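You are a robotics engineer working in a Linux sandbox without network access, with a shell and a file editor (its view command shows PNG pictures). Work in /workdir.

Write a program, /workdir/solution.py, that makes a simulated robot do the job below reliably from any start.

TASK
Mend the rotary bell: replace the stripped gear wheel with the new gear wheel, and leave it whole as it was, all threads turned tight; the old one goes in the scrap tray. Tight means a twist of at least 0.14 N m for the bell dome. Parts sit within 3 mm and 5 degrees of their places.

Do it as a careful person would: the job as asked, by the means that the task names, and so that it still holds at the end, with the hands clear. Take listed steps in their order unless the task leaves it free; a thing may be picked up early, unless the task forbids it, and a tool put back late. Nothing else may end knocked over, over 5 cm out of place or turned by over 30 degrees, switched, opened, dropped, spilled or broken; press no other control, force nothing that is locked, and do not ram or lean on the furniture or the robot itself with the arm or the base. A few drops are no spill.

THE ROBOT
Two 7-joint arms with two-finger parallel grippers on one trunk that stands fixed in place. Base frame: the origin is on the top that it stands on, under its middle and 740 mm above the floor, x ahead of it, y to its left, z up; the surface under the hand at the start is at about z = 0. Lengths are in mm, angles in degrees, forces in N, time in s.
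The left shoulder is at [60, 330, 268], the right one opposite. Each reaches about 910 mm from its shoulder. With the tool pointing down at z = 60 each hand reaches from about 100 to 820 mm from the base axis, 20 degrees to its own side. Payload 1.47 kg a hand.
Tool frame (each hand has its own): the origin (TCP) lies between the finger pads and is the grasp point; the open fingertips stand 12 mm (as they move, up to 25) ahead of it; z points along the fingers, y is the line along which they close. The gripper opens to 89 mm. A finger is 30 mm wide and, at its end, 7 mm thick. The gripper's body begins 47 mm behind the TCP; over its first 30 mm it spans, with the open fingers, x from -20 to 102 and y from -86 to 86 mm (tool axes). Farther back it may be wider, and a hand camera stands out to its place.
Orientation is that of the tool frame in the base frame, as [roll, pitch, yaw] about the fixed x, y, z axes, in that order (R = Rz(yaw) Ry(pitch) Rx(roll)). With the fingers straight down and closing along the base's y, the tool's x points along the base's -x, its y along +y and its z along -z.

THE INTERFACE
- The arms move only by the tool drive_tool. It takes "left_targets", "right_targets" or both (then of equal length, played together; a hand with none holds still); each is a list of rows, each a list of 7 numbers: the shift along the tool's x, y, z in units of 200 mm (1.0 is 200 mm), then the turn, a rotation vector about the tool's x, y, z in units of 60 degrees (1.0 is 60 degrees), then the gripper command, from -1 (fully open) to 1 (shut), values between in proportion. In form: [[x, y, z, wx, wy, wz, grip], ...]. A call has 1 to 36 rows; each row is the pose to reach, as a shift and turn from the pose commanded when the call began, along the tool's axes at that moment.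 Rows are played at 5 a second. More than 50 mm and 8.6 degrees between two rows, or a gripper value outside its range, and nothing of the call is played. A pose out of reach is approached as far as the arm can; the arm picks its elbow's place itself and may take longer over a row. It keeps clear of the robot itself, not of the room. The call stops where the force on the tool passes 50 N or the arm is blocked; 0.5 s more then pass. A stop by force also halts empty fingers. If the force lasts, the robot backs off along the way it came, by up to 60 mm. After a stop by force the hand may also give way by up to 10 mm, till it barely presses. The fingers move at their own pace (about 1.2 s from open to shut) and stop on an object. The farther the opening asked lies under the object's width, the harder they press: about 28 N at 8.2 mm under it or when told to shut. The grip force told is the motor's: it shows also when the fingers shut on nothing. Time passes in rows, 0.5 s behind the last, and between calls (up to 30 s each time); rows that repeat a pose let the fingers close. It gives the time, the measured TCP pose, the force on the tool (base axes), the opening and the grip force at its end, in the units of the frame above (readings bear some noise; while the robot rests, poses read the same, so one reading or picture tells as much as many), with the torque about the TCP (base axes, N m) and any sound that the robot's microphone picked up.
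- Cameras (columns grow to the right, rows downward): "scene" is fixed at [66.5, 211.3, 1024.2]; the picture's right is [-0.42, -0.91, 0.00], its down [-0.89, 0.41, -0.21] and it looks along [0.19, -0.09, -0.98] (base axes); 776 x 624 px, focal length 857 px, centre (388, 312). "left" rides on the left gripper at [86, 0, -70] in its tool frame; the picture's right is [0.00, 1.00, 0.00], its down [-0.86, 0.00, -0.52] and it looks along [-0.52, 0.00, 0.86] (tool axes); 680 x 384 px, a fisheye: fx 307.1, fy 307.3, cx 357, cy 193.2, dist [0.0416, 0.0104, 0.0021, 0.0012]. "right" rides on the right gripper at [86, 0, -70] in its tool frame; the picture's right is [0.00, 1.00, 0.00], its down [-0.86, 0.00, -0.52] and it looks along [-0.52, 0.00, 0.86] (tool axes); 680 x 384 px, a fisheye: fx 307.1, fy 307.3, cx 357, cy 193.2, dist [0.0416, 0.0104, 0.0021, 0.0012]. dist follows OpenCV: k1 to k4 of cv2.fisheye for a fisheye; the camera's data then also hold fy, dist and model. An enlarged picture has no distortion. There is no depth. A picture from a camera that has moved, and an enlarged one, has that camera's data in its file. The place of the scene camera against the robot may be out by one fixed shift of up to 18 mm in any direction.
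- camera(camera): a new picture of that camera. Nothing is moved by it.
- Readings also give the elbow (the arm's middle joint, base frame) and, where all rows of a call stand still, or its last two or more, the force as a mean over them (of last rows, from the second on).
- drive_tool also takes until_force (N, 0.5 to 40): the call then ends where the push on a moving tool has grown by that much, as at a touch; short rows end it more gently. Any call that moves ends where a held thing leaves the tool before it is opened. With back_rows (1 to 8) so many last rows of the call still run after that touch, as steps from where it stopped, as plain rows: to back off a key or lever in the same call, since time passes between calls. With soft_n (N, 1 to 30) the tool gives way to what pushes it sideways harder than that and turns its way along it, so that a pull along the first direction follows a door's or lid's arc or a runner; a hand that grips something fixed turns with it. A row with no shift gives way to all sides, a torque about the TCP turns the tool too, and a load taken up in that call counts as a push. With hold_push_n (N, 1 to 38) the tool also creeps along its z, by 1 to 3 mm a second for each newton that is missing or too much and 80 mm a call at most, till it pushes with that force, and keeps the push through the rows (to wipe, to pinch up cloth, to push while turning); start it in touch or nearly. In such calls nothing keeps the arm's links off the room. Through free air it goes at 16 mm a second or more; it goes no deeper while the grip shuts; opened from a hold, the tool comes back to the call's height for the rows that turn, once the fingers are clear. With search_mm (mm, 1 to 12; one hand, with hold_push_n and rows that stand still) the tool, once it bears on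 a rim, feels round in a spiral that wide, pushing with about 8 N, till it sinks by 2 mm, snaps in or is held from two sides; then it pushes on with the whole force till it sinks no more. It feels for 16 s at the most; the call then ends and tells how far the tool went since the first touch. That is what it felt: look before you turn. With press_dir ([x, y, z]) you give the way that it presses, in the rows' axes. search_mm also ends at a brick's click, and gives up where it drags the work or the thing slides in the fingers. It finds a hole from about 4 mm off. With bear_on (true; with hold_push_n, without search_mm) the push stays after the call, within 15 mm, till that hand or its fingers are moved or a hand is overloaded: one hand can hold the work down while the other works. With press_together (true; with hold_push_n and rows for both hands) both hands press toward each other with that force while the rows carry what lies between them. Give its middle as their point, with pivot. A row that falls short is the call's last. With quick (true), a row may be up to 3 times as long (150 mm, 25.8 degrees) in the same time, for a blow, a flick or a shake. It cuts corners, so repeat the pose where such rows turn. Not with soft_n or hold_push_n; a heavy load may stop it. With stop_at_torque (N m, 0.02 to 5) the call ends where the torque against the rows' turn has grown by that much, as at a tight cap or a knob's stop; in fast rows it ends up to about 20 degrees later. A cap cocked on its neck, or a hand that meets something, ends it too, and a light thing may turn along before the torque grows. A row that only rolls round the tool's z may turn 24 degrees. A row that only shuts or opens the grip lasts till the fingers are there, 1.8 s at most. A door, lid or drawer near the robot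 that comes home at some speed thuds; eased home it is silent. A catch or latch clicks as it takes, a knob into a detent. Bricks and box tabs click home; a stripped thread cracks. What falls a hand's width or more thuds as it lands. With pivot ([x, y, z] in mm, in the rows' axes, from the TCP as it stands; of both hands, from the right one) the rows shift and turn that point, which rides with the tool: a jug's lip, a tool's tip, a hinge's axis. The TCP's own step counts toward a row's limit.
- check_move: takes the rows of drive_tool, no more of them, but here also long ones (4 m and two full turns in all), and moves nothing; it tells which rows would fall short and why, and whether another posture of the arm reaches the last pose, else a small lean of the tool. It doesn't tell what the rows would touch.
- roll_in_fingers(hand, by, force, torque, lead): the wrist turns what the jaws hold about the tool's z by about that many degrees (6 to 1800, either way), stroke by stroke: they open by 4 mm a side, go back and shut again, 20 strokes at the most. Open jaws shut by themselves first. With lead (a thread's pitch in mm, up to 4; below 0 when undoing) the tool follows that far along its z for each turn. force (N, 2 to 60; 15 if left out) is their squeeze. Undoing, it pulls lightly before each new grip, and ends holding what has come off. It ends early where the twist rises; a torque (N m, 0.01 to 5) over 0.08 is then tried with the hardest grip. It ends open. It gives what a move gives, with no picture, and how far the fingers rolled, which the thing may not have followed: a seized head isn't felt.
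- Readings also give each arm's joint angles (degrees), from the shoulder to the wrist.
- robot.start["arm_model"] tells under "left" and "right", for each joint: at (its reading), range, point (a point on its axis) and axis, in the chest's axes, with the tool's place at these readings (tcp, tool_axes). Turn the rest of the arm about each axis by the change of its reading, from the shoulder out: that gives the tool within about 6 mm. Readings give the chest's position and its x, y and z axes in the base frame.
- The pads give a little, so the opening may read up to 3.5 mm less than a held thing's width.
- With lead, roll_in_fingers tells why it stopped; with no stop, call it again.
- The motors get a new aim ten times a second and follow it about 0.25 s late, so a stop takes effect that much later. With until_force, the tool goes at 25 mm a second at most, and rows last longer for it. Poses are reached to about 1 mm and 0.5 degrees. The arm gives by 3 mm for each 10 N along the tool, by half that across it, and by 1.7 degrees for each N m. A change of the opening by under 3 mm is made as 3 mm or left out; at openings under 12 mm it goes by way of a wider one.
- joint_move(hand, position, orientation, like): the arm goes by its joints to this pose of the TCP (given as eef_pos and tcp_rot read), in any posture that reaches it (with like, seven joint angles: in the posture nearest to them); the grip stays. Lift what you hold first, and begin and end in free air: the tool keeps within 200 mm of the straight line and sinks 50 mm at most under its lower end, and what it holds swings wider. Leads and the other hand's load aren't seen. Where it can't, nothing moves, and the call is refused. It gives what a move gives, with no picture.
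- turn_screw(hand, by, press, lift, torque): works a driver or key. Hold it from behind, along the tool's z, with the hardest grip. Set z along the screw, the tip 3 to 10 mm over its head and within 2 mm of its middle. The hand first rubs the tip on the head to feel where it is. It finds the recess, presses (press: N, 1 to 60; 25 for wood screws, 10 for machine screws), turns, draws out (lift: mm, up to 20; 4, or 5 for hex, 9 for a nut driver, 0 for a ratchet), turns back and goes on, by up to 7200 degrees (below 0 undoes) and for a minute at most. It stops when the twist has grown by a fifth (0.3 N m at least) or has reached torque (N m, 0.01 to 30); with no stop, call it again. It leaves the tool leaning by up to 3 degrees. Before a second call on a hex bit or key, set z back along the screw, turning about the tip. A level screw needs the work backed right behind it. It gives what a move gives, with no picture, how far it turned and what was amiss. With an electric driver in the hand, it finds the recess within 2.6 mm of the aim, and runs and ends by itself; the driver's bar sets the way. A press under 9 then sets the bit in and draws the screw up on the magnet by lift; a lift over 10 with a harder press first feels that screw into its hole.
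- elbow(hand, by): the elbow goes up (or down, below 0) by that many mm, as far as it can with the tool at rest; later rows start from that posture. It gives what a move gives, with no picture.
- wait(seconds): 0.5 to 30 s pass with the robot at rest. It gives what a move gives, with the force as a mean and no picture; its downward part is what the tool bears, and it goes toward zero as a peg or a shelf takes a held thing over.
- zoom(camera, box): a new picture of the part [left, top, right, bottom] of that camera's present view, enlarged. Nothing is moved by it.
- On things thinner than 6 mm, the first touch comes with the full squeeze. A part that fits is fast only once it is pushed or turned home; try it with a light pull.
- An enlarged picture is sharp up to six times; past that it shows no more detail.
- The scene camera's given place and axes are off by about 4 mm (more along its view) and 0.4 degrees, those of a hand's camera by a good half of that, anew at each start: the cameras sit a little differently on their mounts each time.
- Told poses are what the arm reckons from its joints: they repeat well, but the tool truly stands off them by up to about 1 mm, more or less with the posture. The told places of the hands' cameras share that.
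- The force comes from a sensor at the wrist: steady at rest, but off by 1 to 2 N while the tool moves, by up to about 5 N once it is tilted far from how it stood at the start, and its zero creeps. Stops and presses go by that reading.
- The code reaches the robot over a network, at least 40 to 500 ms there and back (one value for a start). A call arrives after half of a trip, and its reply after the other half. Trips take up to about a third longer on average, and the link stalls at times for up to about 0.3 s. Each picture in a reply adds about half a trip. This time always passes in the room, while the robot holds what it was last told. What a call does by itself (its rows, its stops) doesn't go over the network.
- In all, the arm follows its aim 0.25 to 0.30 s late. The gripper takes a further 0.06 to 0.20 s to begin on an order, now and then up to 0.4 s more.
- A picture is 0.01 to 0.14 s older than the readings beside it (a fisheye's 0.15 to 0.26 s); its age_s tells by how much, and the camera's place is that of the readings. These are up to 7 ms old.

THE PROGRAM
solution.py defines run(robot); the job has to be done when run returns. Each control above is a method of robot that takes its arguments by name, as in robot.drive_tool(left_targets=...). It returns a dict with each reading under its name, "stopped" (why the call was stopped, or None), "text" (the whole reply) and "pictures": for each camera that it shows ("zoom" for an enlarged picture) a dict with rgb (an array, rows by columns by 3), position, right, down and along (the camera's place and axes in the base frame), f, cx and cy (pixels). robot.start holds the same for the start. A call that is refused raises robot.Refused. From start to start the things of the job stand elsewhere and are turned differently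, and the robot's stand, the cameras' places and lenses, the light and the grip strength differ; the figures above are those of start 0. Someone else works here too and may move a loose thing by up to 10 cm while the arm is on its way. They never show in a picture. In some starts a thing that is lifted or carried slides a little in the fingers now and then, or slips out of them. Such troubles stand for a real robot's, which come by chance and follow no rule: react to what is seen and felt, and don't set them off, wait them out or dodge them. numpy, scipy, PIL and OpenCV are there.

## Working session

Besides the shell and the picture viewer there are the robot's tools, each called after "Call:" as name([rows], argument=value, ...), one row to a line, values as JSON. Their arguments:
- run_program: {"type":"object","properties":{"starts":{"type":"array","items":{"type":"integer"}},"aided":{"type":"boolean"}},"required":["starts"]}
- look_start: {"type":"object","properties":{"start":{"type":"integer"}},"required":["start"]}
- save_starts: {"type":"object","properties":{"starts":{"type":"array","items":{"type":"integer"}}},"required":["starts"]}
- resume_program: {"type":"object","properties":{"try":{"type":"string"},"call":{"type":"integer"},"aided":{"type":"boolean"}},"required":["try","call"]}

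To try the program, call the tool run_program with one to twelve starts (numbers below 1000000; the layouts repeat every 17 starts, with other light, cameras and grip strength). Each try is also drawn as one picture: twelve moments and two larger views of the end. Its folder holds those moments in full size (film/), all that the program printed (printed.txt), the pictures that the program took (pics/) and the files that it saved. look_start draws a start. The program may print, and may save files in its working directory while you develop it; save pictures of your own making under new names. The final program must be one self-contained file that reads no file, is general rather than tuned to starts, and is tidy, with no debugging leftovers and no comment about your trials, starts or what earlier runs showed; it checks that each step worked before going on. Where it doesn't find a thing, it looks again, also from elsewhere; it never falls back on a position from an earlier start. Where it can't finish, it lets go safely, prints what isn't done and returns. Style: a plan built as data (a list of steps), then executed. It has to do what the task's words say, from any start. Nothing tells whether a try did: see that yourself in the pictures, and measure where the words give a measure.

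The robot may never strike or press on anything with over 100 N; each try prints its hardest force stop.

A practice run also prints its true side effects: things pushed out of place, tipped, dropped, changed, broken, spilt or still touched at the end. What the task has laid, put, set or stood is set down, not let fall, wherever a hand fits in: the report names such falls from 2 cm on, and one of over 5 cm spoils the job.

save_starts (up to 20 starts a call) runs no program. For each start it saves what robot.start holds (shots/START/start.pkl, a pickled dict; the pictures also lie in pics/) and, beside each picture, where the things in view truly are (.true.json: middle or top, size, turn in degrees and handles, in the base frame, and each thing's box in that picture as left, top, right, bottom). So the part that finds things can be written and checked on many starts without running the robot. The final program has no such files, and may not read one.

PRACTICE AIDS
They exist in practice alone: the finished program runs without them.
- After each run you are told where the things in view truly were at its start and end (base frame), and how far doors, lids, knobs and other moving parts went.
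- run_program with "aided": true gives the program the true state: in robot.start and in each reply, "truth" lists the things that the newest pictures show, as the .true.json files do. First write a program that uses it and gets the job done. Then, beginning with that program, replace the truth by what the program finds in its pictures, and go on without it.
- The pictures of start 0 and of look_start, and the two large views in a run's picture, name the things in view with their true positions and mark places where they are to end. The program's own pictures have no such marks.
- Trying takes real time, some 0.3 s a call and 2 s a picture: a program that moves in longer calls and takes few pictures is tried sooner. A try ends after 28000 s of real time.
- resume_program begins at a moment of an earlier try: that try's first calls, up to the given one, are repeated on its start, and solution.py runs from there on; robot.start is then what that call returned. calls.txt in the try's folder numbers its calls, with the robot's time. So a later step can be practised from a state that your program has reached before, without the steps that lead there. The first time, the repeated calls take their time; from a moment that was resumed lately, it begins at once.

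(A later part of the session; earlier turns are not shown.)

Call:
run_program(starts=[40,41,43,44,48,49,50,51], aided=true)

```text
start 40: the program ran to its end; ended at 597 s after 365 calls; force stops 0; side effects: none; picture: runs/043_start40/film.png
truly, at the start (base frame, mm): new gear wheel middle [265.0, -40.0, 6.0], turned 26.0 degrees; bell dome middle [268.0, 170.0, 74.0], turned -90.0 degrees; bell scrap top [145.0, -14.0, 4.0], turned -96.0 degrees; bell parts board middle [338.0, 340.0, 10.0], turned -90.0 degrees; bell leaflet middle [554.0, 225.0, 133.0], turned -88.0 degrees; blue plug middle [337.0, -138.0, 6.0], turned 90.0 degrees; thumb lever middle [246.0, 186.0, 56.0], turned to -0.0 degrees (shut 0.0, open 24.0); blue plug middle [337.0, -202.0, 6.0], turned 90.0 degrees
truly, at the end (base frame, mm): new gear wheel middle [265.0, -40.0, 6.0], turned 26.0 degrees; bell striker middle [268.0, 170.0, 64.0], turned -87.0 degrees; retaining collar middle [337.0, 262.0, 4.0], turned 157.0 degrees; bell dome middle [360.0, 40.0, 14.0], turned 128.0 degrees; stripped gear wheel middle [268.0, 156.0, 61.0], turned -88.0 degrees; bell scrap top [145.0, -14.0, 4.0], turned -96.0 degrees; thumb lever middle [246.0, 186.0, 56.0], turned to -0.0 degrees (shut 0.0, open 24.0); bell parts board middle [338.0, 340.0, 10.0], turned -90.0 degrees; bell leaflet middle [554.0, 225.0, 133.0], turned -88.0 degrees; scrap tray middle [145.0, -14.0, 13.0], turned -96.0 degrees; white plug middle [337.0, -357.0, 6.0], turned 90.0 degrees; black plug middle [337.0, -312.0, 6.0], turned 90.0 degrees; black lead middle [237.0, -280.0, 3.0]; blue plug middle [337.0, -138.0, 6.0], turned 90.0 degrees; black plug middle [337.0, -248.0, 6.0], turned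 90.0 degrees
truly, parts that move: thumb lever turns from 0 (shut) to 24 (open) degrees: -0 at the start, -0 to -0 on the way, -0 at the end
[75] unscrew the dome and set it aside: the part slipped out of the fingers
[182] put the collar on its peg: the part slipped out of the fingers
[331] put the collar on its peg: the part slipped out of the fingers
[363] put the collar on its peg: the fingers did not close on the retaining collar
[365] Not done: put the collar on its peg; put the striker on its peg; measure the gear's pin; put the stripped gear wheel in the scrap tray; fit the new gear wheel; put the striker back; put the collar back; snap the collar home; start the dome on its thread; turn the dome tight; take the hand clear
calls 365 t 597.0

start 41: the program ran to its end; ended at 1738 s after 1001 calls; force stops 0; side effects: none; picture: runs/043_start41/film.png
truly, at the start (base frame, mm): new gear wheel middle [376.0, -73.0, 6.0], turned 9.0 degrees; bell dome middle [318.0, 20.0, 74.0], turned -90.0 degrees; bell scrap top [187.0, -157.0, 4.0], turned 50.0 degrees; thumb lever middle [296.0, 36.0, 56.0], turned to -0.0 degrees (shut 0.0, open 24.0); bell leaflet middle [550.0, 69.0, 133.0], turned -93.0 degrees; bell parts board middle [388.0, 190.0, 10.0], turned -90.0 degrees; blue plug middle [387.0, -288.0, 6.0], turned 90.0 degrees; blue plug middle [387.0, -352.0, 6.0], turned 90.0 degrees; blue lead middle [288.0, -320.0, 3.0]; black plug middle [387.0, -398.0, 6.0], turned 90.0 degrees; scrap tray middle [187.0, -157.0, 13.0], turned 50.0 degrees; black plug middle [387.0, -462.0, 6.0], turned 90.0 degrees; black lead middle [288.0, -430.0, 3.0]; white plug middle [387.0, -507.0, 6.0], turned 90.0 degrees
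truly, at the end (base frame, mm): new gear wheel middle [318.0, 6.0, 61.0], turned 21.0 degrees; bell striker middle [318.0, 20.0, 64.0], turned 90.0 degrees; retaining collar middle [318.0, 20.0, 75.0], turned -71.0 degrees; bell dome middle [318.0, 20.0, 74.0], turned 59.0 degrees; stripped gear wheel middle [189.0, -164.0, 10.0], turned -60.0 degrees; bell scrap top [187.0, -157.0, 4.0], turned 50.0 degrees; thumb lever middle [296.0, 36.0, 56.0], turned to -0.0 degrees (shut 0.0, open 24.0); bell leaflet middle [550.0, 69.0, 133.0], turned -93.0 degrees; bell parts board middle [384.0, 199.0, 10.0], turned -92.0 degrees; scrap tray middle [187.0, -157.0, 13.0], turned 50.0 degrees; black lead middle [288.0, -430.0, 3.0]; white plug middle [387.0, -507.0, 6.0], turned 90.0 degrees; black plug middle [387.0, -462.0, 6.0], turned 90.0 degrees; black plug middle [387.0, -398.0, 6.0], turned 90.0 degrees; blue lead middle [288.0, -320.0, 3.0]; blue plug middle [387.0, -352.0, 6.0], turned 90.0 degrees
truly, parts that move: thumb lever turns from 0 (shut) to 24 (open) degrees: -0 at the start, -0 to -0 on the way, -0 at the end
[120] put the collar on its peg: the part slipped out of the fingers
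[158] put the collar on its peg: the fingers did not close on the retaining collar
[295] put the striker on its peg: the part slipped out of the fingers
[505] put the striker on its peg: the striker does not stand up
[674] put the striker back: the part slipped out of the fingers
[1001] The bell is mended.
calls 1001 t 1737.9

start 43: the program ran to its end; ended at 701 s after 434 calls; force stops 0; side effects: none; picture: runs/043_start43/film.png
truly, at the start (base frame, mm): new gear wheel middle [330.0, -8.0, 6.0], turned 180.0 degrees; bell dome middle [318.0, 120.0, 74.0], turned -90.0 degrees; bell scrap top [409.0, 97.0, 4.0], turned 92.0 degrees; blue plug middle [387.0, -188.0, 6.0], turned 90.0 degrees; thumb lever middle [296.0, 136.0, 56.0], turned to -0.0 degrees (shut 0.0, open 24.0); scrap tray middle [409.0, 97.0, 13.0], turned 92.0 degrees; bell leaflet middle [613.0, 100.0, 133.0], turned -89.0 degrees; blue plug middle [387.0, -252.0, 6.0], turned 90.0 degrees; blue lead middle [288.0, -220.0, 3.0]; bell parts board middle [388.0, 290.0, 10.0], turned -90.0 degrees; black plug middle [387.0, -298.0, 6.0], turned 90.0 degrees; black lead middle [287.0, -330.0, 3.0]; black plug middle [387.0, -362.0, 6.0], turned 90.0 degrees
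truly, at the end (base frame, mm): new gear wheel middle [318.0, 105.0, 61.0], turned -173.0 degrees; bell striker middle [318.0, 120.0, 64.0], turned -90.0 degrees; bell dome middle [318.0, 120.0, 74.0], turned 38.0 degrees; stripped gear wheel middle [408.0, 96.0, 10.0], turned -165.0 degrees; bell scrap top [409.0, 97.0, 4.0], turned 92.0 degrees; thumb lever middle [296.0, 136.0, 56.0], turned to -0.0 degrees (shut 0.0, open 24.0); scrap tray middle [409.0, 97.0, 13.0], turned 92.0 degrees; bell parts board middle [388.0, 289.0, 10.0], turned -90.0 degrees; bell leaflet middle [613.0, 100.0, 133.0], turned -89.0 degrees; white plug middle [387.0, -407.0, 6.0], turned 90.0 degrees; black lead middle [287.0, -330.0, 3.0]; black plug middle [387.0, -362.0, 6.0], turned 90.0 degrees; blue plug middle [387.0, -188.0, 6.0], turned 90.0 degrees; black plug middle [387.0, -298.0, 6.0], turned 90.0 degrees; blue lead middle [288.0, -220.0, 3.0]; blue plug middle [387.0, -252.0, 6.0], turned 90.0 degrees
truly, parts that move: thumb lever turns from 0 (shut) to 24 (open) degrees: -0 at the start, -0 to -0 on the way, -0 at the end
[74] unscrew the dome and set it aside: the part slipped out of the fingers
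[203] put the striker on its peg: the part slipped out of the fingers
[434] The bell is mended.
calls 434 t 700.6

start 44: the program ran to its end; ended at 2720 s after 1108 calls; force stops 0; side effects: bell dome is still touched; bell old was dropped, not set down; picture: runs/043_start44/film.png
truly, at the start (base frame, mm): new gear wheel middle [166.0, 13.0, 6.0], turned -169.0 degrees; bell dome middle [268.0, 120.0, 74.0], turned -90.0 degrees; bell scrap top [331.0, -14.0, 4.0], turned -32.0 degrees; bell leaflet middle [556.0, 148.0, 133.0], turned -95.0 degrees; scrap tray middle [331.0, -14.0, 13.0], turned -32.0 degrees; thumb lever middle [246.0, 136.0, 56.0], turned to -0.0 degrees (shut 0.0, open 24.0); bell parts board middle [338.0, 290.0, 10.0], turned -90.0 degrees; blue plug middle [337.0, -188.0, 6.0], turned 90.0 degrees; blue plug middle [337.0, -252.0, 6.0], turned 90.0 degrees; black plug middle [337.0, -298.0, 6.0], turned 90.0 degrees
truly, at the end (base frame, mm): new gear wheel middle [268.0, 106.0, 61.0], turned -143.0 degrees; bell striker middle [268.0, 120.0, 64.0], turned -5.0 degrees; retaining collar middle [279.0, 278.0, 6.0], turned 162.0 degrees; bell dome middle [17.0, -65.0, 26.0], turned -140.0 degrees; stripped gear wheel middle [291.0, 46.0, 9.0], turned 19.0 degrees; bell scrap top [332.0, -15.0, 4.0], turned -32.0 degrees; thumb lever middle [246.0, 136.0, 56.0], turned to -0.0 degrees (shut 0.0, open 24.0); bell parts board middle [338.0, 290.0, 10.0], turned -90.0 degrees; bell leaflet middle [556.0, 148.0, 133.0], turned -95.0 degrees; white plug middle [337.0, -407.0, 6.0], turned 90.0 degrees; black plug middle [337.0, -362.0, 6.0], turned 90.0 degrees; scrap tray middle [332.0, -15.0, 13.0],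 turned -32.0 degrees; black lead middle [238.0, -330.0, 3.0]; black plug middle [337.0, -298.0, 6.0], turned 90.0 degrees; blue plug middle [337.0, -252.0, 6.0], turned 90.0 degrees; blue lead middle [238.0, -220.0, 3.0]
truly, parts that move: thumb lever turns from 0 (shut) to 24 (open) degrees: -0 at the start, -0 to -0 on the way, -0 at the end
[171] put the stripped gear wheel in the scrap tray: the part slipped out of the fingers
[360] put the stripped gear wheel in the scrap tray: the hand did not get to [295.  34.  41.]: stopped in row 11 (left hand): the force on the tool changed by as much as was asked; the commanded pose now lies on the row's line, as far along as the tool got
[533] put the stripped gear wheel in the scrap tray: the hand did not get to [296.  34.  41.]: stopped in row 11 (left hand): the force on the tool changed by as much as was asked; the commanded pose now lies on the row's line, as far along as the tool got
[662] start the dome on its thread: the part slipped out of the fingers
[865] start the dome on its thread: the part slipped out of the fingers
[1105] start the dome on its thread: the hand cannot reach the place for the bell dome
[1108] Not done: put the stripped gear wheel in the scrap tray; start the dome on its thread; turn the dome tight; take the hand clear
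calls 1108 t 2720.2

start 48: the program ran to its end; ended at 721 s after 413 calls; force stops 0; side effects: none; picture: runs/043_start48/film.png
truly, at the start (base frame, mm): new gear wheel middle [426.0, 110.0, 6.0], turned 130.0 degrees; bell dome middle [318.0, 170.0, 74.0], turned -90.0 degrees; bell scrap top [284.0, -58.0, 4.0], turned 95.0 degrees; thumb lever middle [296.0, 186.0, 56.0], turned to -0.0 degrees (shut 0.0, open 24.0); bell parts board middle [388.0, 340.0, 10.0], turned -90.0 degrees; bell leaflet middle [603.0, 154.0, 133.0], turned -87.0 degrees; blue plug middle [387.0, -138.0, 6.0], turned 90.0 degrees; scrap tray middle [284.0, -58.0, 13.0], turned 95.0 degrees; blue plug middle [387.0, -202.0, 6.0], turned 90.0 degrees; blue lead middle [288.0, -170.0, 3.0]
truly, at the end (base frame, mm): new gear wheel middle [318.0, 155.0, 61.0], turned -62.0 degrees; bell striker middle [318.0, 170.0, 64.0], turned -90.0 degrees; retaining collar middle [318.0, 170.0, 75.0], turned -93.0 degrees; bell dome middle [318.0, 170.0, 74.0], turned 44.0 degrees; stripped gear wheel middle [286.0, -64.0, 10.0], turned -17.0 degrees; bell scrap top [284.0, -58.0, 4.0], turned 95.0 degrees; thumb lever middle [296.0, 186.0, 56.0], turned to -0.0 degrees (shut 0.0, open 24.0); bell parts board middle [388.0, 339.0, 10.0], turned -90.0 degrees; bell leaflet middle [603.0, 154.0, 133.0], turned -87.0 degrees; scrap tray middle [284.0, -58.0, 13.0], turned 95.0 degrees; white plug middle [387.0, -357.0, 6.0], turned 90.0 degrees; blue plug middle [387.0, -138.0, 6.0], turned 90.0 degrees; black lead middle [287.0, -280.0, 3.0]; black plug middle [387.0, -312.0, 6.0], turned 90.0 degrees; blue lead middle [288.0, -170.0, 3.0]; black plug middle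 [387.0, -248.0, 6.0], turned 90.0 degrees
truly, parts that move: thumb lever turns from 0 (shut) to 24 (open) degrees: -0 at the start, -0 to -0 on the way, -0 at the end
[141] put the striker on its peg: the part slipped out of the fingers
[235] fit the new gear wheel: the part slipped out of the fingers
[413] The bell is mended.
calls 413 t 721.3

start 49: the program ran to its end; ended at 1404 s after 669 calls; force stops 0; side effects: none; picture: runs/043_start49/film.png
truly, at the start (base frame, mm): new gear wheel middle [378.0, 73.0, 6.0], turned -79.0 degrees; bell dome middle [318.0, 20.0, 74.0], turned -90.0 degrees; bell scrap top [269.0, -171.0, 4.0], turned 136.0 degrees; blue plug middle [387.0, -288.0, 6.0], turned 90.0 degrees; thumb lever middle [296.0, 36.0, 56.0], turned to -0.0 degrees (shut 0.0, open 24.0); blue plug middle [387.0, -352.0, 6.0], turned 90.0 degrees; scrap tray middle [269.0, -171.0, 13.0], turned 136.0 degrees; blue lead middle [288.0, -320.0, 3.0]; bell leaflet middle [586.0, 62.0, 133.0], turned -99.0 degrees; black plug middle [387.0, -398.0, 6.0], turned 90.0 degrees; bell parts board middle [388.0, 190.0, 10.0], turned -90.0 degrees; black plug middle [387.0, -462.0, 6.0], turned 90.0 degrees; black lead middle [288.0, -430.0, 3.0]; white plug middle [387.0, -507.0, 6.0], turned 90.0 degrees
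truly, at the end (base frame, mm): new gear wheel middle [318.0, 6.0, 61.0], turned -7.0 degrees; bell striker middle [318.0, 20.0, 64.0], turned 90.0 degrees; retaining collar middle [318.0, 20.0, 75.0], turned 125.0 degrees; bell dome middle [318.0, 20.0, 74.0], turned 86.0 degrees; stripped gear wheel middle [273.0, -176.0, 10.0], turned -121.0 degrees; bell scrap top [269.0, -171.0, 4.0], turned 136.0 degrees; thumb lever middle [296.0, 36.0, 56.0], turned to -0.0 degrees (shut 0.0, open 24.0); bell parts board middle [388.0, 189.0, 10.0], turned -90.0 degrees; bell leaflet middle [586.0, 62.0, 133.0], turned -99.0 degrees; scrap tray middle [269.0, -171.0, 13.0], turned 136.0 degrees; black lead middle [288.0, -430.0, 3.0]; white plug middle [387.0, -507.0, 6.0], turned 90.0 degrees; black plug middle [387.0, -462.0, 6.0], turned 90.0 degrees; black plug middle [387.0, -398.0, 6.0], turned 90.0 degrees; blue lead middle [288.0, -320.0, 3.0]; blue plug middle [387.0, -352.0, 6.0], turned 90.0 degrees
truly, parts that move: thumb lever turns from 0 (shut) to 24 (open) degrees: -0 at the start, -0 to -0 on the way, -0 at the end
[115] put the collar on its peg: the part slipped out of the fingers
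[187] put the striker on its peg: the part slipped out of the fingers
[432] put the collar back: the part slipped out of the fingers
[530] start the dome on its thread: the part slipped out of the fingers
[669] The bell is mended.
calls 669 t 1403.8

start 50: the program ran to its end; ended at 734 s after 393 calls; force stops 0; side effects: none; picture: runs/043_start50/film.png
truly, at the start (base frame, mm): new gear wheel middle [181.0, 42.0, 6.0], turned -90.0 degrees; bell dome middle [268.0, 70.0, 74.0], turned -90.0 degrees; bell scrap top [315.0, -65.0, 4.0], turned -144.0 degrees; scrap tray middle [315.0, -65.0, 13.0], turned -144.0 degrees; blue plug middle [337.0, -238.0, 6.0], turned 90.0 degrees; thumb lever middle [246.0, 86.0, 56.0], turned to -0.0 degrees (shut 0.0, open 24.0); bell leaflet middle [543.0, 98.0, 133.0], turned -85.0 degrees; blue plug middle [337.0, -302.0, 6.0], turned 90.0 degrees; bell parts board middle [338.0, 240.0, 10.0], turned -90.0 degrees; blue lead middle [238.0, -270.0, 3.0]; black plug middle [337.0, -348.0, 6.0], turned 90.0 degrees; black plug middle [337.0, -412.0, 6.0], turned 90.0 degrees; black lead middle [237.0, -380.0, 3.0]
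truly, at the end (base frame, mm): new gear wheel middle [181.0, 42.0, 6.0], turned -90.0 degrees; bell striker middle [240.0, -77.0, 9.0], turned 118.0 degrees; retaining collar middle [338.0, 230.0, 14.0], turned -90.0 degrees; bell dome middle [180.0, -142.0, 14.0], turned -60.0 degrees; stripped gear wheel middle [268.0, 55.0, 61.0], turned -90.0 degrees; bell scrap top [316.0, -67.0, 4.0], turned -143.0 degrees; scrap tray middle [316.0, -67.0, 13.0], turned -143.0 degrees; thumb lever middle [246.0, 86.0, 56.0], turned to -0.0 degrees (shut 0.0, open 24.0); blue plug middle [337.0, -238.0, 6.0], turned 90.0 degrees; blue lead middle [238.0, -270.0, 3.0]; blue plug middle [337.0, -302.0, 6.0], turned 90.0 degrees; black plug middle [337.0, -348.0, 6.0], turned 90.0 degrees; black lead middle [237.0, -380.0, 3.0]; bell leaflet middle [543.0, 98.0, 133.0], turned -85.0 degrees; white plug middle [337.0, -457.0, 6.0], turned 90.0 degrees; black plug middle [337.0, -412.0, 6.0], turned 90.0 degrees
truly, parts that move: thumb lever turns from 0 (shut) to 24 (open) degrees: -0 at the start, -0 to -0 on the way, -0 at the end
[84] unscrew the dome and set it aside: the part slipped out of the fingers
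[195] put the striker on its peg: the part slipped out of the fingers
[245] put the striker on its peg: the part slipped out of the fingers
[392] put the striker on its peg: the striker does not stand up
[393] Not done: put the striker on its peg; measure the gear's pin; put the stripped gear wheel in the scrap tray; fit the new gear wheel; put the striker back; put the collar back; snap the collar home; start the dome on its thread; turn the dome tight; take the hand clear
calls 393 t 734.0

start 51: the program ran to its end; ended at 2994 s after 1136 calls; force stops 0; side effects: none; picture: runs/043_start51/film.png
truly, at the start (base frame, mm): new gear wheel middle [189.0, 12.0, 6.0], turned -35.0 degrees; bell dome middle [318.0, 120.0, 74.0], turned -90.0 degrees; bell scrap top [278.0, -78.0, 4.0], turned 83.0 degrees; thumb lever middle [296.0, 136.0, 56.0], turned to -0.0 degrees (shut 0.0, open 24.0); bell parts board middle [388.0, 290.0, 10.0], turned -90.0 degrees; bell leaflet middle [584.0, 202.0, 133.0], turned -100.0 degrees; blue plug middle [387.0, -188.0, 6.0], turned 90.0 degrees; scrap tray middle [278.0, -78.0, 13.0], turned 83.0 degrees; blue plug middle [387.0, -252.0, 6.0], turned 90.0 degrees; blue lead middle [288.0, -220.0, 3.0]; black plug middle [387.0, -298.0, 6.0], turned 90.0 degrees; black lead middle [287.0, -330.0, 3.0]; black plug middle [387.0, -362.0, 6.0], turned 90.0 degrees; white plug middle [387.0, -407.0, 6.0], turned 90.0 degrees
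truly, at the end (base frame, mm): new gear wheel middle [280.0, 261.0, 6.0], turned 23.0 degrees; bell striker middle [387.0, 333.0, 19.0], turned -90.0 degrees; retaining collar middle [387.0, 280.0, 14.0], turned -90.0 degrees; bell dome middle [181.0, 118.0, 14.0], turned -147.0 degrees; stripped gear wheel middle [318.0, 106.0, 61.0], turned -85.0 degrees; bell scrap top [278.0, -78.0, 4.0], turned 83.0 degrees; thumb lever middle [296.0, 136.0, 56.0], turned to -0.0 degrees (shut 0.0, open 24.0); bell parts board middle [388.0, 289.0, 10.0], turned -90.0 degrees; bell leaflet middle [584.0, 202.0, 133.0], turned -100.0 degrees; scrap tray middle [278.0, -78.0, 13.0], turned 83.0 degrees; white plug middle [387.0, -407.0, 6.0], turned 90.0 degrees; black lead middle [287.0, -330.0, 3.0]; black plug middle [387.0, -362.0, 6.0], turned 90.0 degrees; pedal ball race middle [265.0, 643.0, 23.0], turned -90.0 degrees; black plug middle [387.0, -298.0, 6.0], turned 90.0 degrees; pedal ball race middle [328.0, 650.0, 23.0], turned -90.0 degrees
truly, parts that move: thumb lever turns from 0 (shut) to 24 (open) degrees: -0 at the start, -0 to -0 on the way, -0 at the end
[182] put the stripped gear wheel in the scrap tray: the part slipped out of the fingers
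[357] put the stripped gear wheel in the scrap tray: the fingers did not close on the stripped gear wheel
[506] put the stripped gear wheel in the scrap tray: the stripped gear wheel is nowhere to be seen
[520] fit the new gear wheel: the part slipped out of the fingers
[966] fit the new gear wheel: the new gear wheel does not go onto the gear pin
[1126] fit the new gear wheel: the new gear wheel does not go onto the gear pin
[1136] Not done: put the stripped gear wheel in the scrap tray; fit the new gear wheel; put the striker back; put the collar back; snap the collar home; start the dome on its thread; turn the dome tight; take the hand clear
calls 1136 t 2993.4
```

```bash
cd /workdir; ls; ls dev dev/src; wc -l dev/src/*; cat dev/rec.sh dev/lg.sh
```

```text
dev
pics
runs
shots
solution.py
start0
dev:
ba.py
build.sh
cals.pkl
dbg.py
ed.py
geo.py
lg.sh
mkstate.py
mont.py
old
rec.sh
shapefit.py
shapefit1.py
shapefit2.py
sol.py
src
t_dome.py
t_drops.py
t_gear.py
t_hand.py
t_lying.py
t_room.py
t_spots.py
t_stand.py
t_survey.py
t_tint.py
t_tint2.py
t_x.py
util.py
vt.py
x_drop.py
x_inject.py
x_lib.py
x_reach.py
x_search.py
x_slip.py
xlib.py

dev/src:
a_geometry.py
b_shapes.py
c_vision.py
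d_survey.py
e_arm.py
f_parts.py
g_workshop.py
h_actions.py
i_plan.py
   98 dev/src/a_geometry.py
  139 dev/src/b_shapes.py
  220 dev/src/c_vision.py
   99 dev/src/d_survey.py
  173 dev/src/e_arm.py
  146 dev/src/f_parts.py
  299 dev/src/g_workshop.py
  506 dev/src/h_actions.py
   50 dev/src/i_plan.py
 1730 total
#!/bin/bash
# rec.sh RUN : recovery summary
python3 - "$1" <<'P'
import sys,re
L=open(f'/workdir/runs/{sys.argv[1]}/log.txt').read().split('\n')
N={'bell dome':'bell dome','retaining collar':'retaining collar','striker':'bell striker','stripped gear wheel':'stripped gear wheel','new gear wheel':'new gear wheel'}
T={}
for l in L:
    m=re.search(r'TRUTH (.*?) (\[.*)',l)
    if m: T[m[1]]=m[2].replace('.0','')
    l2=re.sub(r' t=[\d.]+\]',']',re.sub(' +',' ',l))
    m=re.search(r'FIT inspect (.*?) (\[.*?\]) (\d+) -> .*? (tilt .*)',l2)
    if m: print(l2.split()[0],' insp',m[2],m[3],m[4],'| true',T.get(N[m[1]]))
    elif re.search('INJECTED|PRINT|Error',l2): print(l2[:150])
P
#!/bin/bash
# lg.sh RUN FROM TO [WIDTH] [T] : compact log of calls FROM..TO (T keeps the truth)
awk -v a=$2 -v b=$3 '{ if (match($0,/^\[[0-9]+/)) n=substr($0,2,RLENGTH-1)+0; if (n>=a && n<=b) print }' /workdir/runs/$1/log.txt | if [ -n "$5" ]; then cat; else grep -v TRUTH; fi | sed -E 's/ t=[0-9.]+\]/]/; s/>move>drive/>mv/; s/set_down>//; s/rot \[[^]]*, ([-0-9.]+)\]/yaw \1/; s/close_view zoom/z/; s/ +/ /g; s/_outline//; s/\{.until_force.: /{uf /' | grep -v '>z$' | grep -v STATE | cut -c1-${4:-200}
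```

```bash
cd /workdir; cat dev/src/a_geometry.py dev/src/b_shapes.py dev/src/c_vision.py
```

```text
"""Mend the rotary bell: swap its stripped gear wheel for the new one.

The left arm does the whole job and finds everything with its hand camera.
Lengths are in mm, angles in degrees, forces in N and twists in N m.
"""
import math
from contextlib import suppress
from dataclasses import dataclass
from functools import lru_cache
from heapq import nlargest
from itertools import chain, combinations, product
from operator import itemgetter
from typing import Callable

import cv2
import numpy as np
from scipy.ndimage import map_coordinates
from scipy.spatial.transform import Rotation


# ------------------------------------------------------------------ geometry

def turn(x=0.0, y=0.0, z=0.0):
    """The rotation matrix of a rotation vector."""
    return Rotation.from_rotvec([x, y, z], degrees=True).as_matrix()


def turn_vector(matrix):
    return Rotation.from_matrix(matrix).as_rotvec(degrees=True)


def wrap(angle, period=360.0):
    """The same angle, as near to zero as the period allows."""
    return (angle + period / 2) % period - period / 2


def heading(angle):
    """The level unit vector at this yaw."""
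    return np.array([math.cos(math.radians(angle)), math.sin(math.radians(angle)), 0.0])


def distance(a, b):
    """The level distance between two points."""
    return math.hypot(a[0] - b[0], a[1] - b[1])


class Pose:
    """A rigid frame: origin p and axes R."""

    def __init__(self, p=(0, 0, 0), R=None):
        self.p = np.array(p, float)
        self.R = np.eye(3) if R is None else np.array(R, float)

    def __matmul__(self, other):
        return Pose(self.apply(other.p), self.R @ other.R)

    def apply(self, points):
        return np.asarray(points, float) @ self.R.T + self.p

    def inverse(self):
        return Pose(-self.R.T @ self.p, self.R.T)

    def shifted(self, shift):
        return Pose(self.p + shift, self.R)

    def raised(self, rise):
        return self.shifted([0, 0, rise])

    def at_height(self, z):
        return self.raised(z - self.p[2])

    def spun(self, angle):
        return Pose(self.p, turn(z=angle) @ self.R)

    @property
    def yaw(self):
        return math.degrees(math.atan2(self.R[1, 0], self.R[0, 0]))

    @property
    def tilt(self):
        return math.degrees(math.acos(np.clip(self.R[2, 2], -1, 1)))


def upright(point, yaw=0.0):
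    return Pose(point, turn(z=yaw))


def hand_pose(point, yaw, lean=0.0):
    """The tool pointing down; its camera stands out opposite to heading(yaw), and a lean raises the camera's side."""
    return Pose(point, turn(z=yaw) @ np.diag([-1.0, 1.0, -1.0]) @ turn(y=lean))


def fingertip_lead(opening):
    """How far the fingertips stand ahead of the TCP at this opening."""
    return float(np.interp(opening, [0, 12, 20, 30, 40, 58, 70, 89],
                           [24.6, 25.3, 25.6, 25.1, 24.4, 21.7, 18.8, 12.3]))


# -------------------------------------------------------------------- shapes
# An outline gives the edges of a thing that an eye sees, as rows of
# [point, tangent] in the thing's own frame (origin in the middle of its foot).

def arc(radius, z, facing=0.0, span=180.0, count=32, centre=(0, 0)):
    angles = np.radians(facing + span * ((2 * np.arange(count) + 1) / count - 1))
    cos, sin, zero = np.cos(angles), np.sin(angles), np.zeros(count)
    return np.stack([centre[0] + radius * cos, centre[1] + radius * sin, zero + z,
                     -sin, cos, zero], axis=1)


def line(start, end, count):
    start, end = np.array(start, float), np.array(end, float)
    points = start + np.outer((np.arange(count) + 0.5) / count, end - start)
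    return np.hstack([points, np.tile((end - start) / np.linalg.norm(end - start), (count, 1))])


def bearing(eye, centre=(0, 0)):
    return math.degrees(math.atan2(eye[1] - centre[1], eye[0] - centre[0]))


def flanks(radius, low, high, eye, count=4, centre=(0, 0)):
    """The two contour lines of an upright cylinder."""
    side = math.degrees(math.acos(min(1.0, radius / max(distance(eye, centre), 1e-6))))
    feet = [np.array([*centre, 0]) + radius * heading(bearing(eye, centre) + s) for s in (side, -side)]
    return np.vstack([line(foot + [0, 0, low], foot + [0, 0, high], count) for foot in feet])


def slant(eye):
    """The angle between a thing's axis and the line to the eye."""
    return math.degrees(math.atan2(math.hypot(eye[0], eye[1]), eye[2]))


def dome_outline(eye):
    """The rim of the skirt and the contour of the half ellipsoid above it."""
    radii, middle = np.array([28.93, 28.93, 18.0]), np.array([0, 0, 10.2])
    ray = (eye - middle) / radii
    reach = np.linalg.norm(ray)
    across = heading(bearing(eye) + 90)
    up = np.cross(ray / reach, across)
    angles = np.radians(np.linspace(-8, 188, 90))[:, None]
    rim = np.cos(angles) * across + np.sin(angles) * up
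    points = middle + radii * (ray / reach ** 2 + math.sqrt(1 - 1 / reach ** 2) * rim)
    tangents = radii * (np.cos(angles) * up - np.sin(angles) * across) / radii[0]
    return np.vstack([np.hstack([points, tangents]), arc(radii[0], 0, bearing(eye), 68 if eye[2] > 0 else 180, 64)])


def collar_outline(eye):
    near = bearing(eye)
    edges = np.vstack([arc(6.0, 7.57, near + 180, 80, 28), arc(6.0, 0.2, near, 70, 26),
                       arc(3.42, 8.0, near, 110, 22), flanks(6.0, 0.8, 7.4, eye, 4 if slant(eye) < 50 else 12)])
    return edges if eye[2] > 4 else edges * [1, 1, -1, 1, 1, -1] + [0, 0, 8, 0, 0, 0]


def bar_edges(z):
    """The rim of the striker's bar at this height."""
    edges = []
    for side in (-1, 1):
        edges += [arc(5.35, z, 90 - 90 * side, 90, 12, (17.05 * side, 0)), arc(7.95, z, 90 * side, 42, 8)]
        edges += [line([6.5 * end, 5.35 * side, z], [17 * end, 5.35 * side, z], 8) for end in (-1, 1)]
    return np.vstack(edges)


BAR_TOP, BAR_UNDERSIDE = bar_edges(15.45), bar_edges(11.6)


def striker_outline(eye):
    """Its bar lies along x, with a washer on each end, and stands on a long pinion."""
    near = bearing(eye)
    if slant(eye) < 50:
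        edges = [arc(3.0, 15.3, near, 80, 10)]
        for side in (-1, 1):
            centre = (17.05 * side, 0)
            edges += [arc(5.3, 17.0, centre=centre), arc(2.14, 17.0, count=14, centre=centre),
                      arc(7.95, 15.3, 90 * side, 42, 10)]
        return np.vstack(edges)
    face, back = (BAR_TOP, BAR_UNDERSIDE) if eye[2] > 13.5 else (BAR_UNDERSIDE, BAR_TOP)
    edges = [face, back[back[:, 1] * eye[1] > 0], flanks(4.45, 0.5, 8 if eye[2] > 13.5 else 11, eye, 8)]
    return np.vstack(edges + [arc(4.15, 0, near, 70, 10) if slant(eye) < 105 else arc(2.8, 0, count=20)])


TOOTH_PITCH = 360 / 26


def gear_teeth(z):
    edges = []
    for angle in np.arange(26) * TOOTH_PITCH:
        out, across, level = heading(angle), heading(angle + 90), np.array([0, 0, z])
        edges += [arc(10.37, z, angle, count=1), arc(8.89, z, angle + TOOTH_PITCH / 2, count=1)]
        edges += [line(level + 9.0 * out + 0.71 * side * across, level + 10.0 * out + 0.47 * side * across, 1)
                  for side in (-1, 1)]
    return np.vstack(edges)


GEAR_TOP, GEAR_UNDERSIDE = gear_teeth(11.0), gear_teeth(5.1)


def gear_outline(eye):
    """The toothed wheel, its bore and, seen from the side, the small pinion that it stands on."""
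    face, back, end = (GEAR_TOP, GEAR_UNDERSIDE, 11.0) if eye[2] > 8 else (GEAR_UNDERSIDE, GEAR_TOP, 0.0)
    edges = [face, back[back[:, :3] @ heading(bearing(eye)) > 7.5], arc(2.27, end, count=24)]
    if 50 < slant(eye) < 130:
        edges += [flanks(10.1, 5.3, 10.8, eye, 16), flanks(5.2, 0.2, 3, eye, 8), arc(5.0, 0, bearing(eye), 60, 24)]
    return np.vstack(edges)


def peg_outline(eye, height, centre=(0, 0)):
    return np.vstack([arc(1.52, height, count=16, centre=centre), arc(2.2, 0, bearing(eye, centre), 70, 8, centre),
                      flanks(2.2, 0.3, height - 0.8, eye, round(height), centre)])


BOARD_TOP = 10.0
PEGS = {"low peg": (-51.3, 3.2), "middle peg": (-9.7, 5.2), "tall peg": (44.6, 10.2)}


def board_outline(eye):
    """The top face, with its length along x, and the pegs on it (place along x, height)."""
    edges = []
    for side in (-1, 1):
        edges += [line([-66, 29.8 * side, BOARD_TOP], [66, 29.8 * side, BOARD_TOP], 40),
                  line([69.9 * side, -26, BOARD_TOP], [69.9 * side, 26, BOARD_TOP], 24)]
    for along, height in PEGS.values():
        edges.append(peg_outline(eye, height, (along, 0)) + [0, 0, BOARD_TOP, 0, 0, 0])
    return np.vstack(edges)


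POST_TOP = 84.8


def base_outline(eye):
    """The opened bell, with x toward the gear's pin: rim, lever rivet and tip of the post."""
    return np.vstack([arc(25.96, 57.76, 66, 140, 60), arc(24.55, 57.76, 66, 140, 40),
                      arc(2.07, 57.7, count=30, centre=(-9.2, -10.05)), arc(1.54, POST_TOP, count=16)])


def base_and_collar_outline(eye):
    return np.vstack([base_outline(eye), collar_outline(eye - [0, 0, 71]) + [0, 0, 71, 0, 0, 0]])


# -------------------------------------------------------------------- vision

CAMERA_MOUNT = Pose([85.8, 0, -70.7], turn(y=-31.13) @ turn(z=90))


class View:
    """A picture of the hand camera and the pose it was taken from."""

    def __init__(self, picture, correction, opening):
        axes = np.array([picture["right"], picture["down"], picture["along"]], float).T
        self.told = Pose(picture["position"], Rotation.from_matrix(axes).as_matrix())
        self.tool = self.told @ CAMERA_MOUNT.inverse()
        self.camera = self.told @ correction
        self.opening = opening
        self.focal = np.array([picture["f"], picture.get("fy", picture["f"])], float)
        self.centre = np.array([picture["cx"], picture["cy"]], float) - 0.5
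        self.distortion = picture["dist"] if picture.get("model") == "fisheye" else None
        self.rgb = np.asarray(picture["rgb"], np.float32)
        smooth = cv2.GaussianBlur(np.log(self.rgb + 20), (0, 0), 1.5)
        dv, du = np.gradient(smooth, axis=(0, 1))
        self.tensor = np.stack([(du * du).sum(2), 2 * (du * dv).sum(2), (dv * dv).sum(2)], axis=-1)
        self.grain = max(float(np.median(np.sqrt(self.tensor[..., 0] + self.tensor[..., 2]))), 1e-3)
        self.maps = {}

    def project(self, points, camera=None):
        camera = camera or self.camera
        local = (points - camera.p) @ camera.R
        plane = local[..., :2] / np.maximum(local[..., 2:], 1e-3)
        if self.distortion is not None:
            radius = np.linalg.norm(plane, axis=-1, keepdims=True) + 1e-9
            angle = np.arctan(radius)
            plane = plane * angle * np.polyval([*self.distortion[::-1], 1], angle ** 2) / radius
        return plane * self.focal + self.centre

    def scale(self, point):
        """Pixels to the millimetre at this point."""
        return self.focal[0] / np.linalg.norm(point - self.camera.p)

    def sees(self, points):
        """Which points lie in the picture and are not behind a finger."""
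        pixels = self.project(points)
        inside = ((pixels > 4) & (pixels < np.array(self.rgb.shape[1::-1]) - 5)).all(axis=-1)
        x, y, z = np.moveaxis(self.tool.inverse().apply(points) - CAMERA_MOUNT.p, -1, 0)
        enters = (CAMERA_MOUNT.p[0] - 16) / np.maximum(-x, 1e-3)
        leaves = np.minimum((fingertip_lead(self.opening) + 1.5 - CAMERA_MOUNT.p[2]) / np.maximum(z, 1e-3), 1)
        return inside & ((enters > leaves) | (np.abs(y) * leaves < self.opening / 2 - 0.2))

    def edges(self, outline, pose):
        """The outline's points in sight (thing's frame) and their normals in the picture."""
        edges = outline(pose.inverse().apply(self.camera.p))
        edges = edges[self.sees(pose.apply(edges[:, :3]))]
        along = (self.project(pose.apply(edges[:, :3] + 0.1 * edges[:, 3:]))
                 - self.project(pose.apply(edges[:, :3])))
        along /= np.linalg.norm(along, axis=1, keepdims=True) + 1e-9
        return edges[:, :3], along[:, ::-1] * [1, -1]

    def evidence(self, tensor, nu, nv):
        """The contrast across this normal, and from 0 to 1 how much it looks like such an edge."""
        uu, uv, vv = np.moveaxis(tensor, -1, 0)
        across = np.sqrt(np.maximum(uu * nu * nu + uv * nu * nv + vv * nv * nv, 0))
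        along = np.sqrt(np.maximum(uu * nv * nv - uv * nu * nv + vv * nu * nu, 0))
        excess = np.maximum(across - 1.5 * along, 0)
        return across, excess / (excess + 1.5 * self.grain)

    def edge_maps(self, blur):
        """The evidence for edges in twelve directions, blurred by so many pixels."""
        if blur not in self.maps:
            maps = np.stack([cv2.GaussianBlur(self.evidence(self.tensor, math.cos(a), math.sin(a))[1], (0, 0), blur)
                             for a in np.radians(np.arange(12) * 15.0)])
            maps[:, [0, -1], :] = maps[:, :, [0, -1]] = 0
            self.maps[blur] = maps
        return self.maps[blur]

    def nearest_edges(self, pixels, normals, reach):
        """For each pixel, the offset along its normal to the likeliest edge, and that edge's weight."""
        offsets = np.arange(-math.ceil(reach) - 1, math.ceil(reach) + 1.5)
        samples = pixels[:, None] + offsets[None, :, None] * normals[:, None]
        tensor = np.stack([map_coordinates(self.tensor[..., k], [samples[..., 1], samples[..., 0]],
                                           order=1, mode="nearest") for k in range(3)], axis=-1)
        across, weight = self.evidence(tensor, normals[:, :1], normals[:, 1:])
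        before, here, after = across[:, :-2], across[:, 1:-1], across[:, 2:]
        weight = weight[:, 1:-1] * ((here >= before) & (here > after))
        offset = offsets[1:-1] + 0.5 * (before - after) / np.minimum(before - 2 * here + after, -1e-9)
        best = np.arange(len(pixels)), np.argmax(weight / (1 + np.minimum(offset / reach, 9) ** 2), axis=1)
        return np.clip(offset[best], -reach - 1, reach + 1), weight[best]


@dataclass
class Fit:
    pose: Pose
    score: float
    camera_change: Pose


def grid(*spans, step):
    """All shifts within these half-widths along x, y and z."""
    axes = [np.arange(-round(span / step), round(span / step) + 1) * step for span in spans]
    return np.stack(np.meshgrid(*axes), axis=-1).reshape(-1, 3)


def edge_scores(view, outline, pose, shifts, step):
    """How well the outline lies on edges of a close view at each shift of this pose."""
    points, normals = view.edges(outline, pose)
    if len(points) < 12:
        return np.zeros(len(shifts))
    maps = view.edge_maps(max(1.0, round(step * view.scale(pose.p)) / 2))
    bins = np.round(np.degrees(np.arctan2(normals[:, 1], normals[:, 0])) / 15).astype(int) % 12
    local = (np.float32(view.camera.inverse().apply(pose.apply(points)).T)[:, None]
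             + np.float32((shifts @ view.camera.R).T)[:, :, None])
    u, v = (np.clip(local[k] / local[2] * float(view.focal[k]) + float(view.centre[k] + 0.5),
                    0, maps.shape[2 - k] - 1).astype(np.int32) for k in (0, 1))
    return maps[bins, v, u].mean(axis=1)


def best_shift(pose, shifts, scores):
    return scores.max(), pose.shifted(shifts[scores.argmax()])


def scan(view, outline, poses, shifts, step):
    """For each pose, its outline's score at the best shift, and the pose so shifted."""
    return [best_shift(pose, shifts, edge_scores(view, outline, pose, shifts, step)) for pose in poses]


def match(view, outline, poses, spans, spread, step=0.5, axes=np.eye(3), expected=None):
    """The best fit of an outline within these spans of any of the poses."""
    found = nlargest(4, scan(view, outline, poses, grid(*spans, step=step) @ axes.T, step), key=itemgetter(0))
    fits = [refine([view], outline, pose, spread, axes, expected=expected) for _, pose in found]
    return max(fits, key=lambda fit: fit.score)


def refine(views, outline, pose, spread, axes=np.eye(3), expected=None,
           camera_spread=(0,) * 6, camera_shift=(0, 0, 0), reaches=(0.8, 0.5, 0.35, 0.25, 0.25)):
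    """Pulls an outline onto the edges in the views.

    spread tells how far the pose may lie from the expected one in shift and
    turn along the axes; camera_spread does so for the camera on its mount.
    """
    spread = np.array([*spread, *camera_spread], float)
    free = np.flatnonzero(spread)
    origin = expected or pose
    state = np.array([*(axes.T @ (pose.p - origin.p)), *(axes.T @ turn_vector(pose.R @ origin.R.T)),
                      *camera_shift, 0, 0, 0])

    def unpack(x):
        return (Pose(origin.p + axes @ x[:3], turn(*(axes @ x[3:6])) @ origin.R),
                Pose(x[6:9], turn(*x[9:])))

    def misfit(x):
        moved, change = unpack(x)
        return np.concatenate([
            ((view.project(moved.apply(points), view.camera @ change) - targets) * normals).sum(axis=1) / scale
            for view, scale, points, normals, targets in matches])

    for reach in reaches:
        pose, change = unpack(state)
        matches, weights = [], []
        for view in views:
            points, normals = view.edges(outline, pose)
            pixels, scale = view.project(pose.apply(points), view.camera @ change), view.scale(pose.p)
            offsets, weight = view.nearest_edges(pixels, normals, max(reach * scale, 2.0))
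            matches.append((view, scale, points, normals, pixels + offsets[:, None] * normals))
            weights.append(weight)
        weights = np.concatenate(weights)
        if len(weights) < 12:
            return Fit(pose, 0.0, change)
        errors = misfit(state)
        slopes = np.stack([(misfit(state + 0.01 * np.eye(12)[k]) - errors) / 0.01 for k in free], axis=1)
        for _ in range(4):
            trust = 6000 * len(views) / len(weights) * weights / (1 + (3 * errors / reach) ** 2)
            step = -np.linalg.solve((slopes.T * trust) @ slopes + np.diag(spread[free] ** -2),
                                    slopes.T @ (trust * errors) + state[free] * spread[free] ** -2)
            state[free] += step
            errors = errors + slopes @ step
    tolerance = max(0.15, 1.2 / views[0].scale(pose.p))
    pose, change = unpack(state)
    return Fit(pose, float(np.mean(weights * np.exp(-0.5 * (errors / tolerance) ** 2))), change)


def triangulate(views, points):
    """The place nearest to the rays from each view's camera through its point."""
    rays = [(point - view.camera.p) / np.linalg.norm(point - view.camera.p) for view, point in zip(views, points)]
    across = [np.eye(3) - np.outer(ray, ray) for ray in rays]
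    return np.linalg.solve(sum(across), sum(plane @ point for plane, point in zip(across, points)))


def match_in_views(views, outline, poses, span):
    """The best fit that the views agree on within this span of any of the poses, at their height or another."""
    shifts, jointly, singly = grid(span, span, 0, step=0.8), [], []
    for pose in poses:
        scores = np.array([edge_scores(view, outline, pose, shifts, 0.8) for view in views])
        jointly.append(best_shift(pose, shifts, scores.sum(axis=0)))
        singly.append((scores.max(axis=1).sum(), pose, pose.p + shifts[scores.argmax(axis=1)]))
    starts = [pose for _, pose in nlargest(3, jointly, key=itemgetter(0))]
    for _, pose, points in nlargest(2, singly, key=itemgetter(0)):
        starts += [Pose(triangulate(pair, chosen), pose.R)
                   for pair, chosen in zip(combinations(views, 2), combinations(points, 2))]
    spread = (3, 3, 3, 8, 8, 8)
    fits = [refine(views, outline, start, spread, reaches=(1.5, 1.0, 0.6, 0.4)) for start in starts]
    return refine(views, outline, max(fits, key=lambda fit: fit.score).pose, spread)


def calibrate(views, outline, guess):
    """Finds a round thing and the camera's unknown place on its mount from views at several yaws."""
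    depths = np.arange(-18, 18.1, 1.5)
    scans = []
    for view in views:
        ray = (guess.p - view.camera.p) / (guess.p - view.camera.p)[2]
        scans.append(scan(view, outline, [guess.shifted(ray * depth) for depth in depths],
                          grid(16, 16, 0, step=0.6), 0.6))
    fits = []
    for index in np.argsort([-sum(score for score, _ in level) for level in zip(*scans)])[:4]:
        slopes = np.vstack([np.hstack([np.eye(3)[:, :2], -view.camera.R]) for view in views])
        seen = np.concatenate([found[index][1].p - guess.p for found in scans])
        answer = np.linalg.lstsq(slopes, seen, rcond=None)[0]
        fits.append(refine(views, outline, guess.shifted([*answer[:2], 0]), (9, 9, 0, 0, 0, 0),
                           camera_spread=(2.5, 2.5, 4, 0.05, 0.05, 0.05), camera_shift=answer[2:],
                           reaches=(1.5, 1.0, 0.6, 0.4, 0.3)))
    return max(fits, key=lambda fit: fit.score)
```

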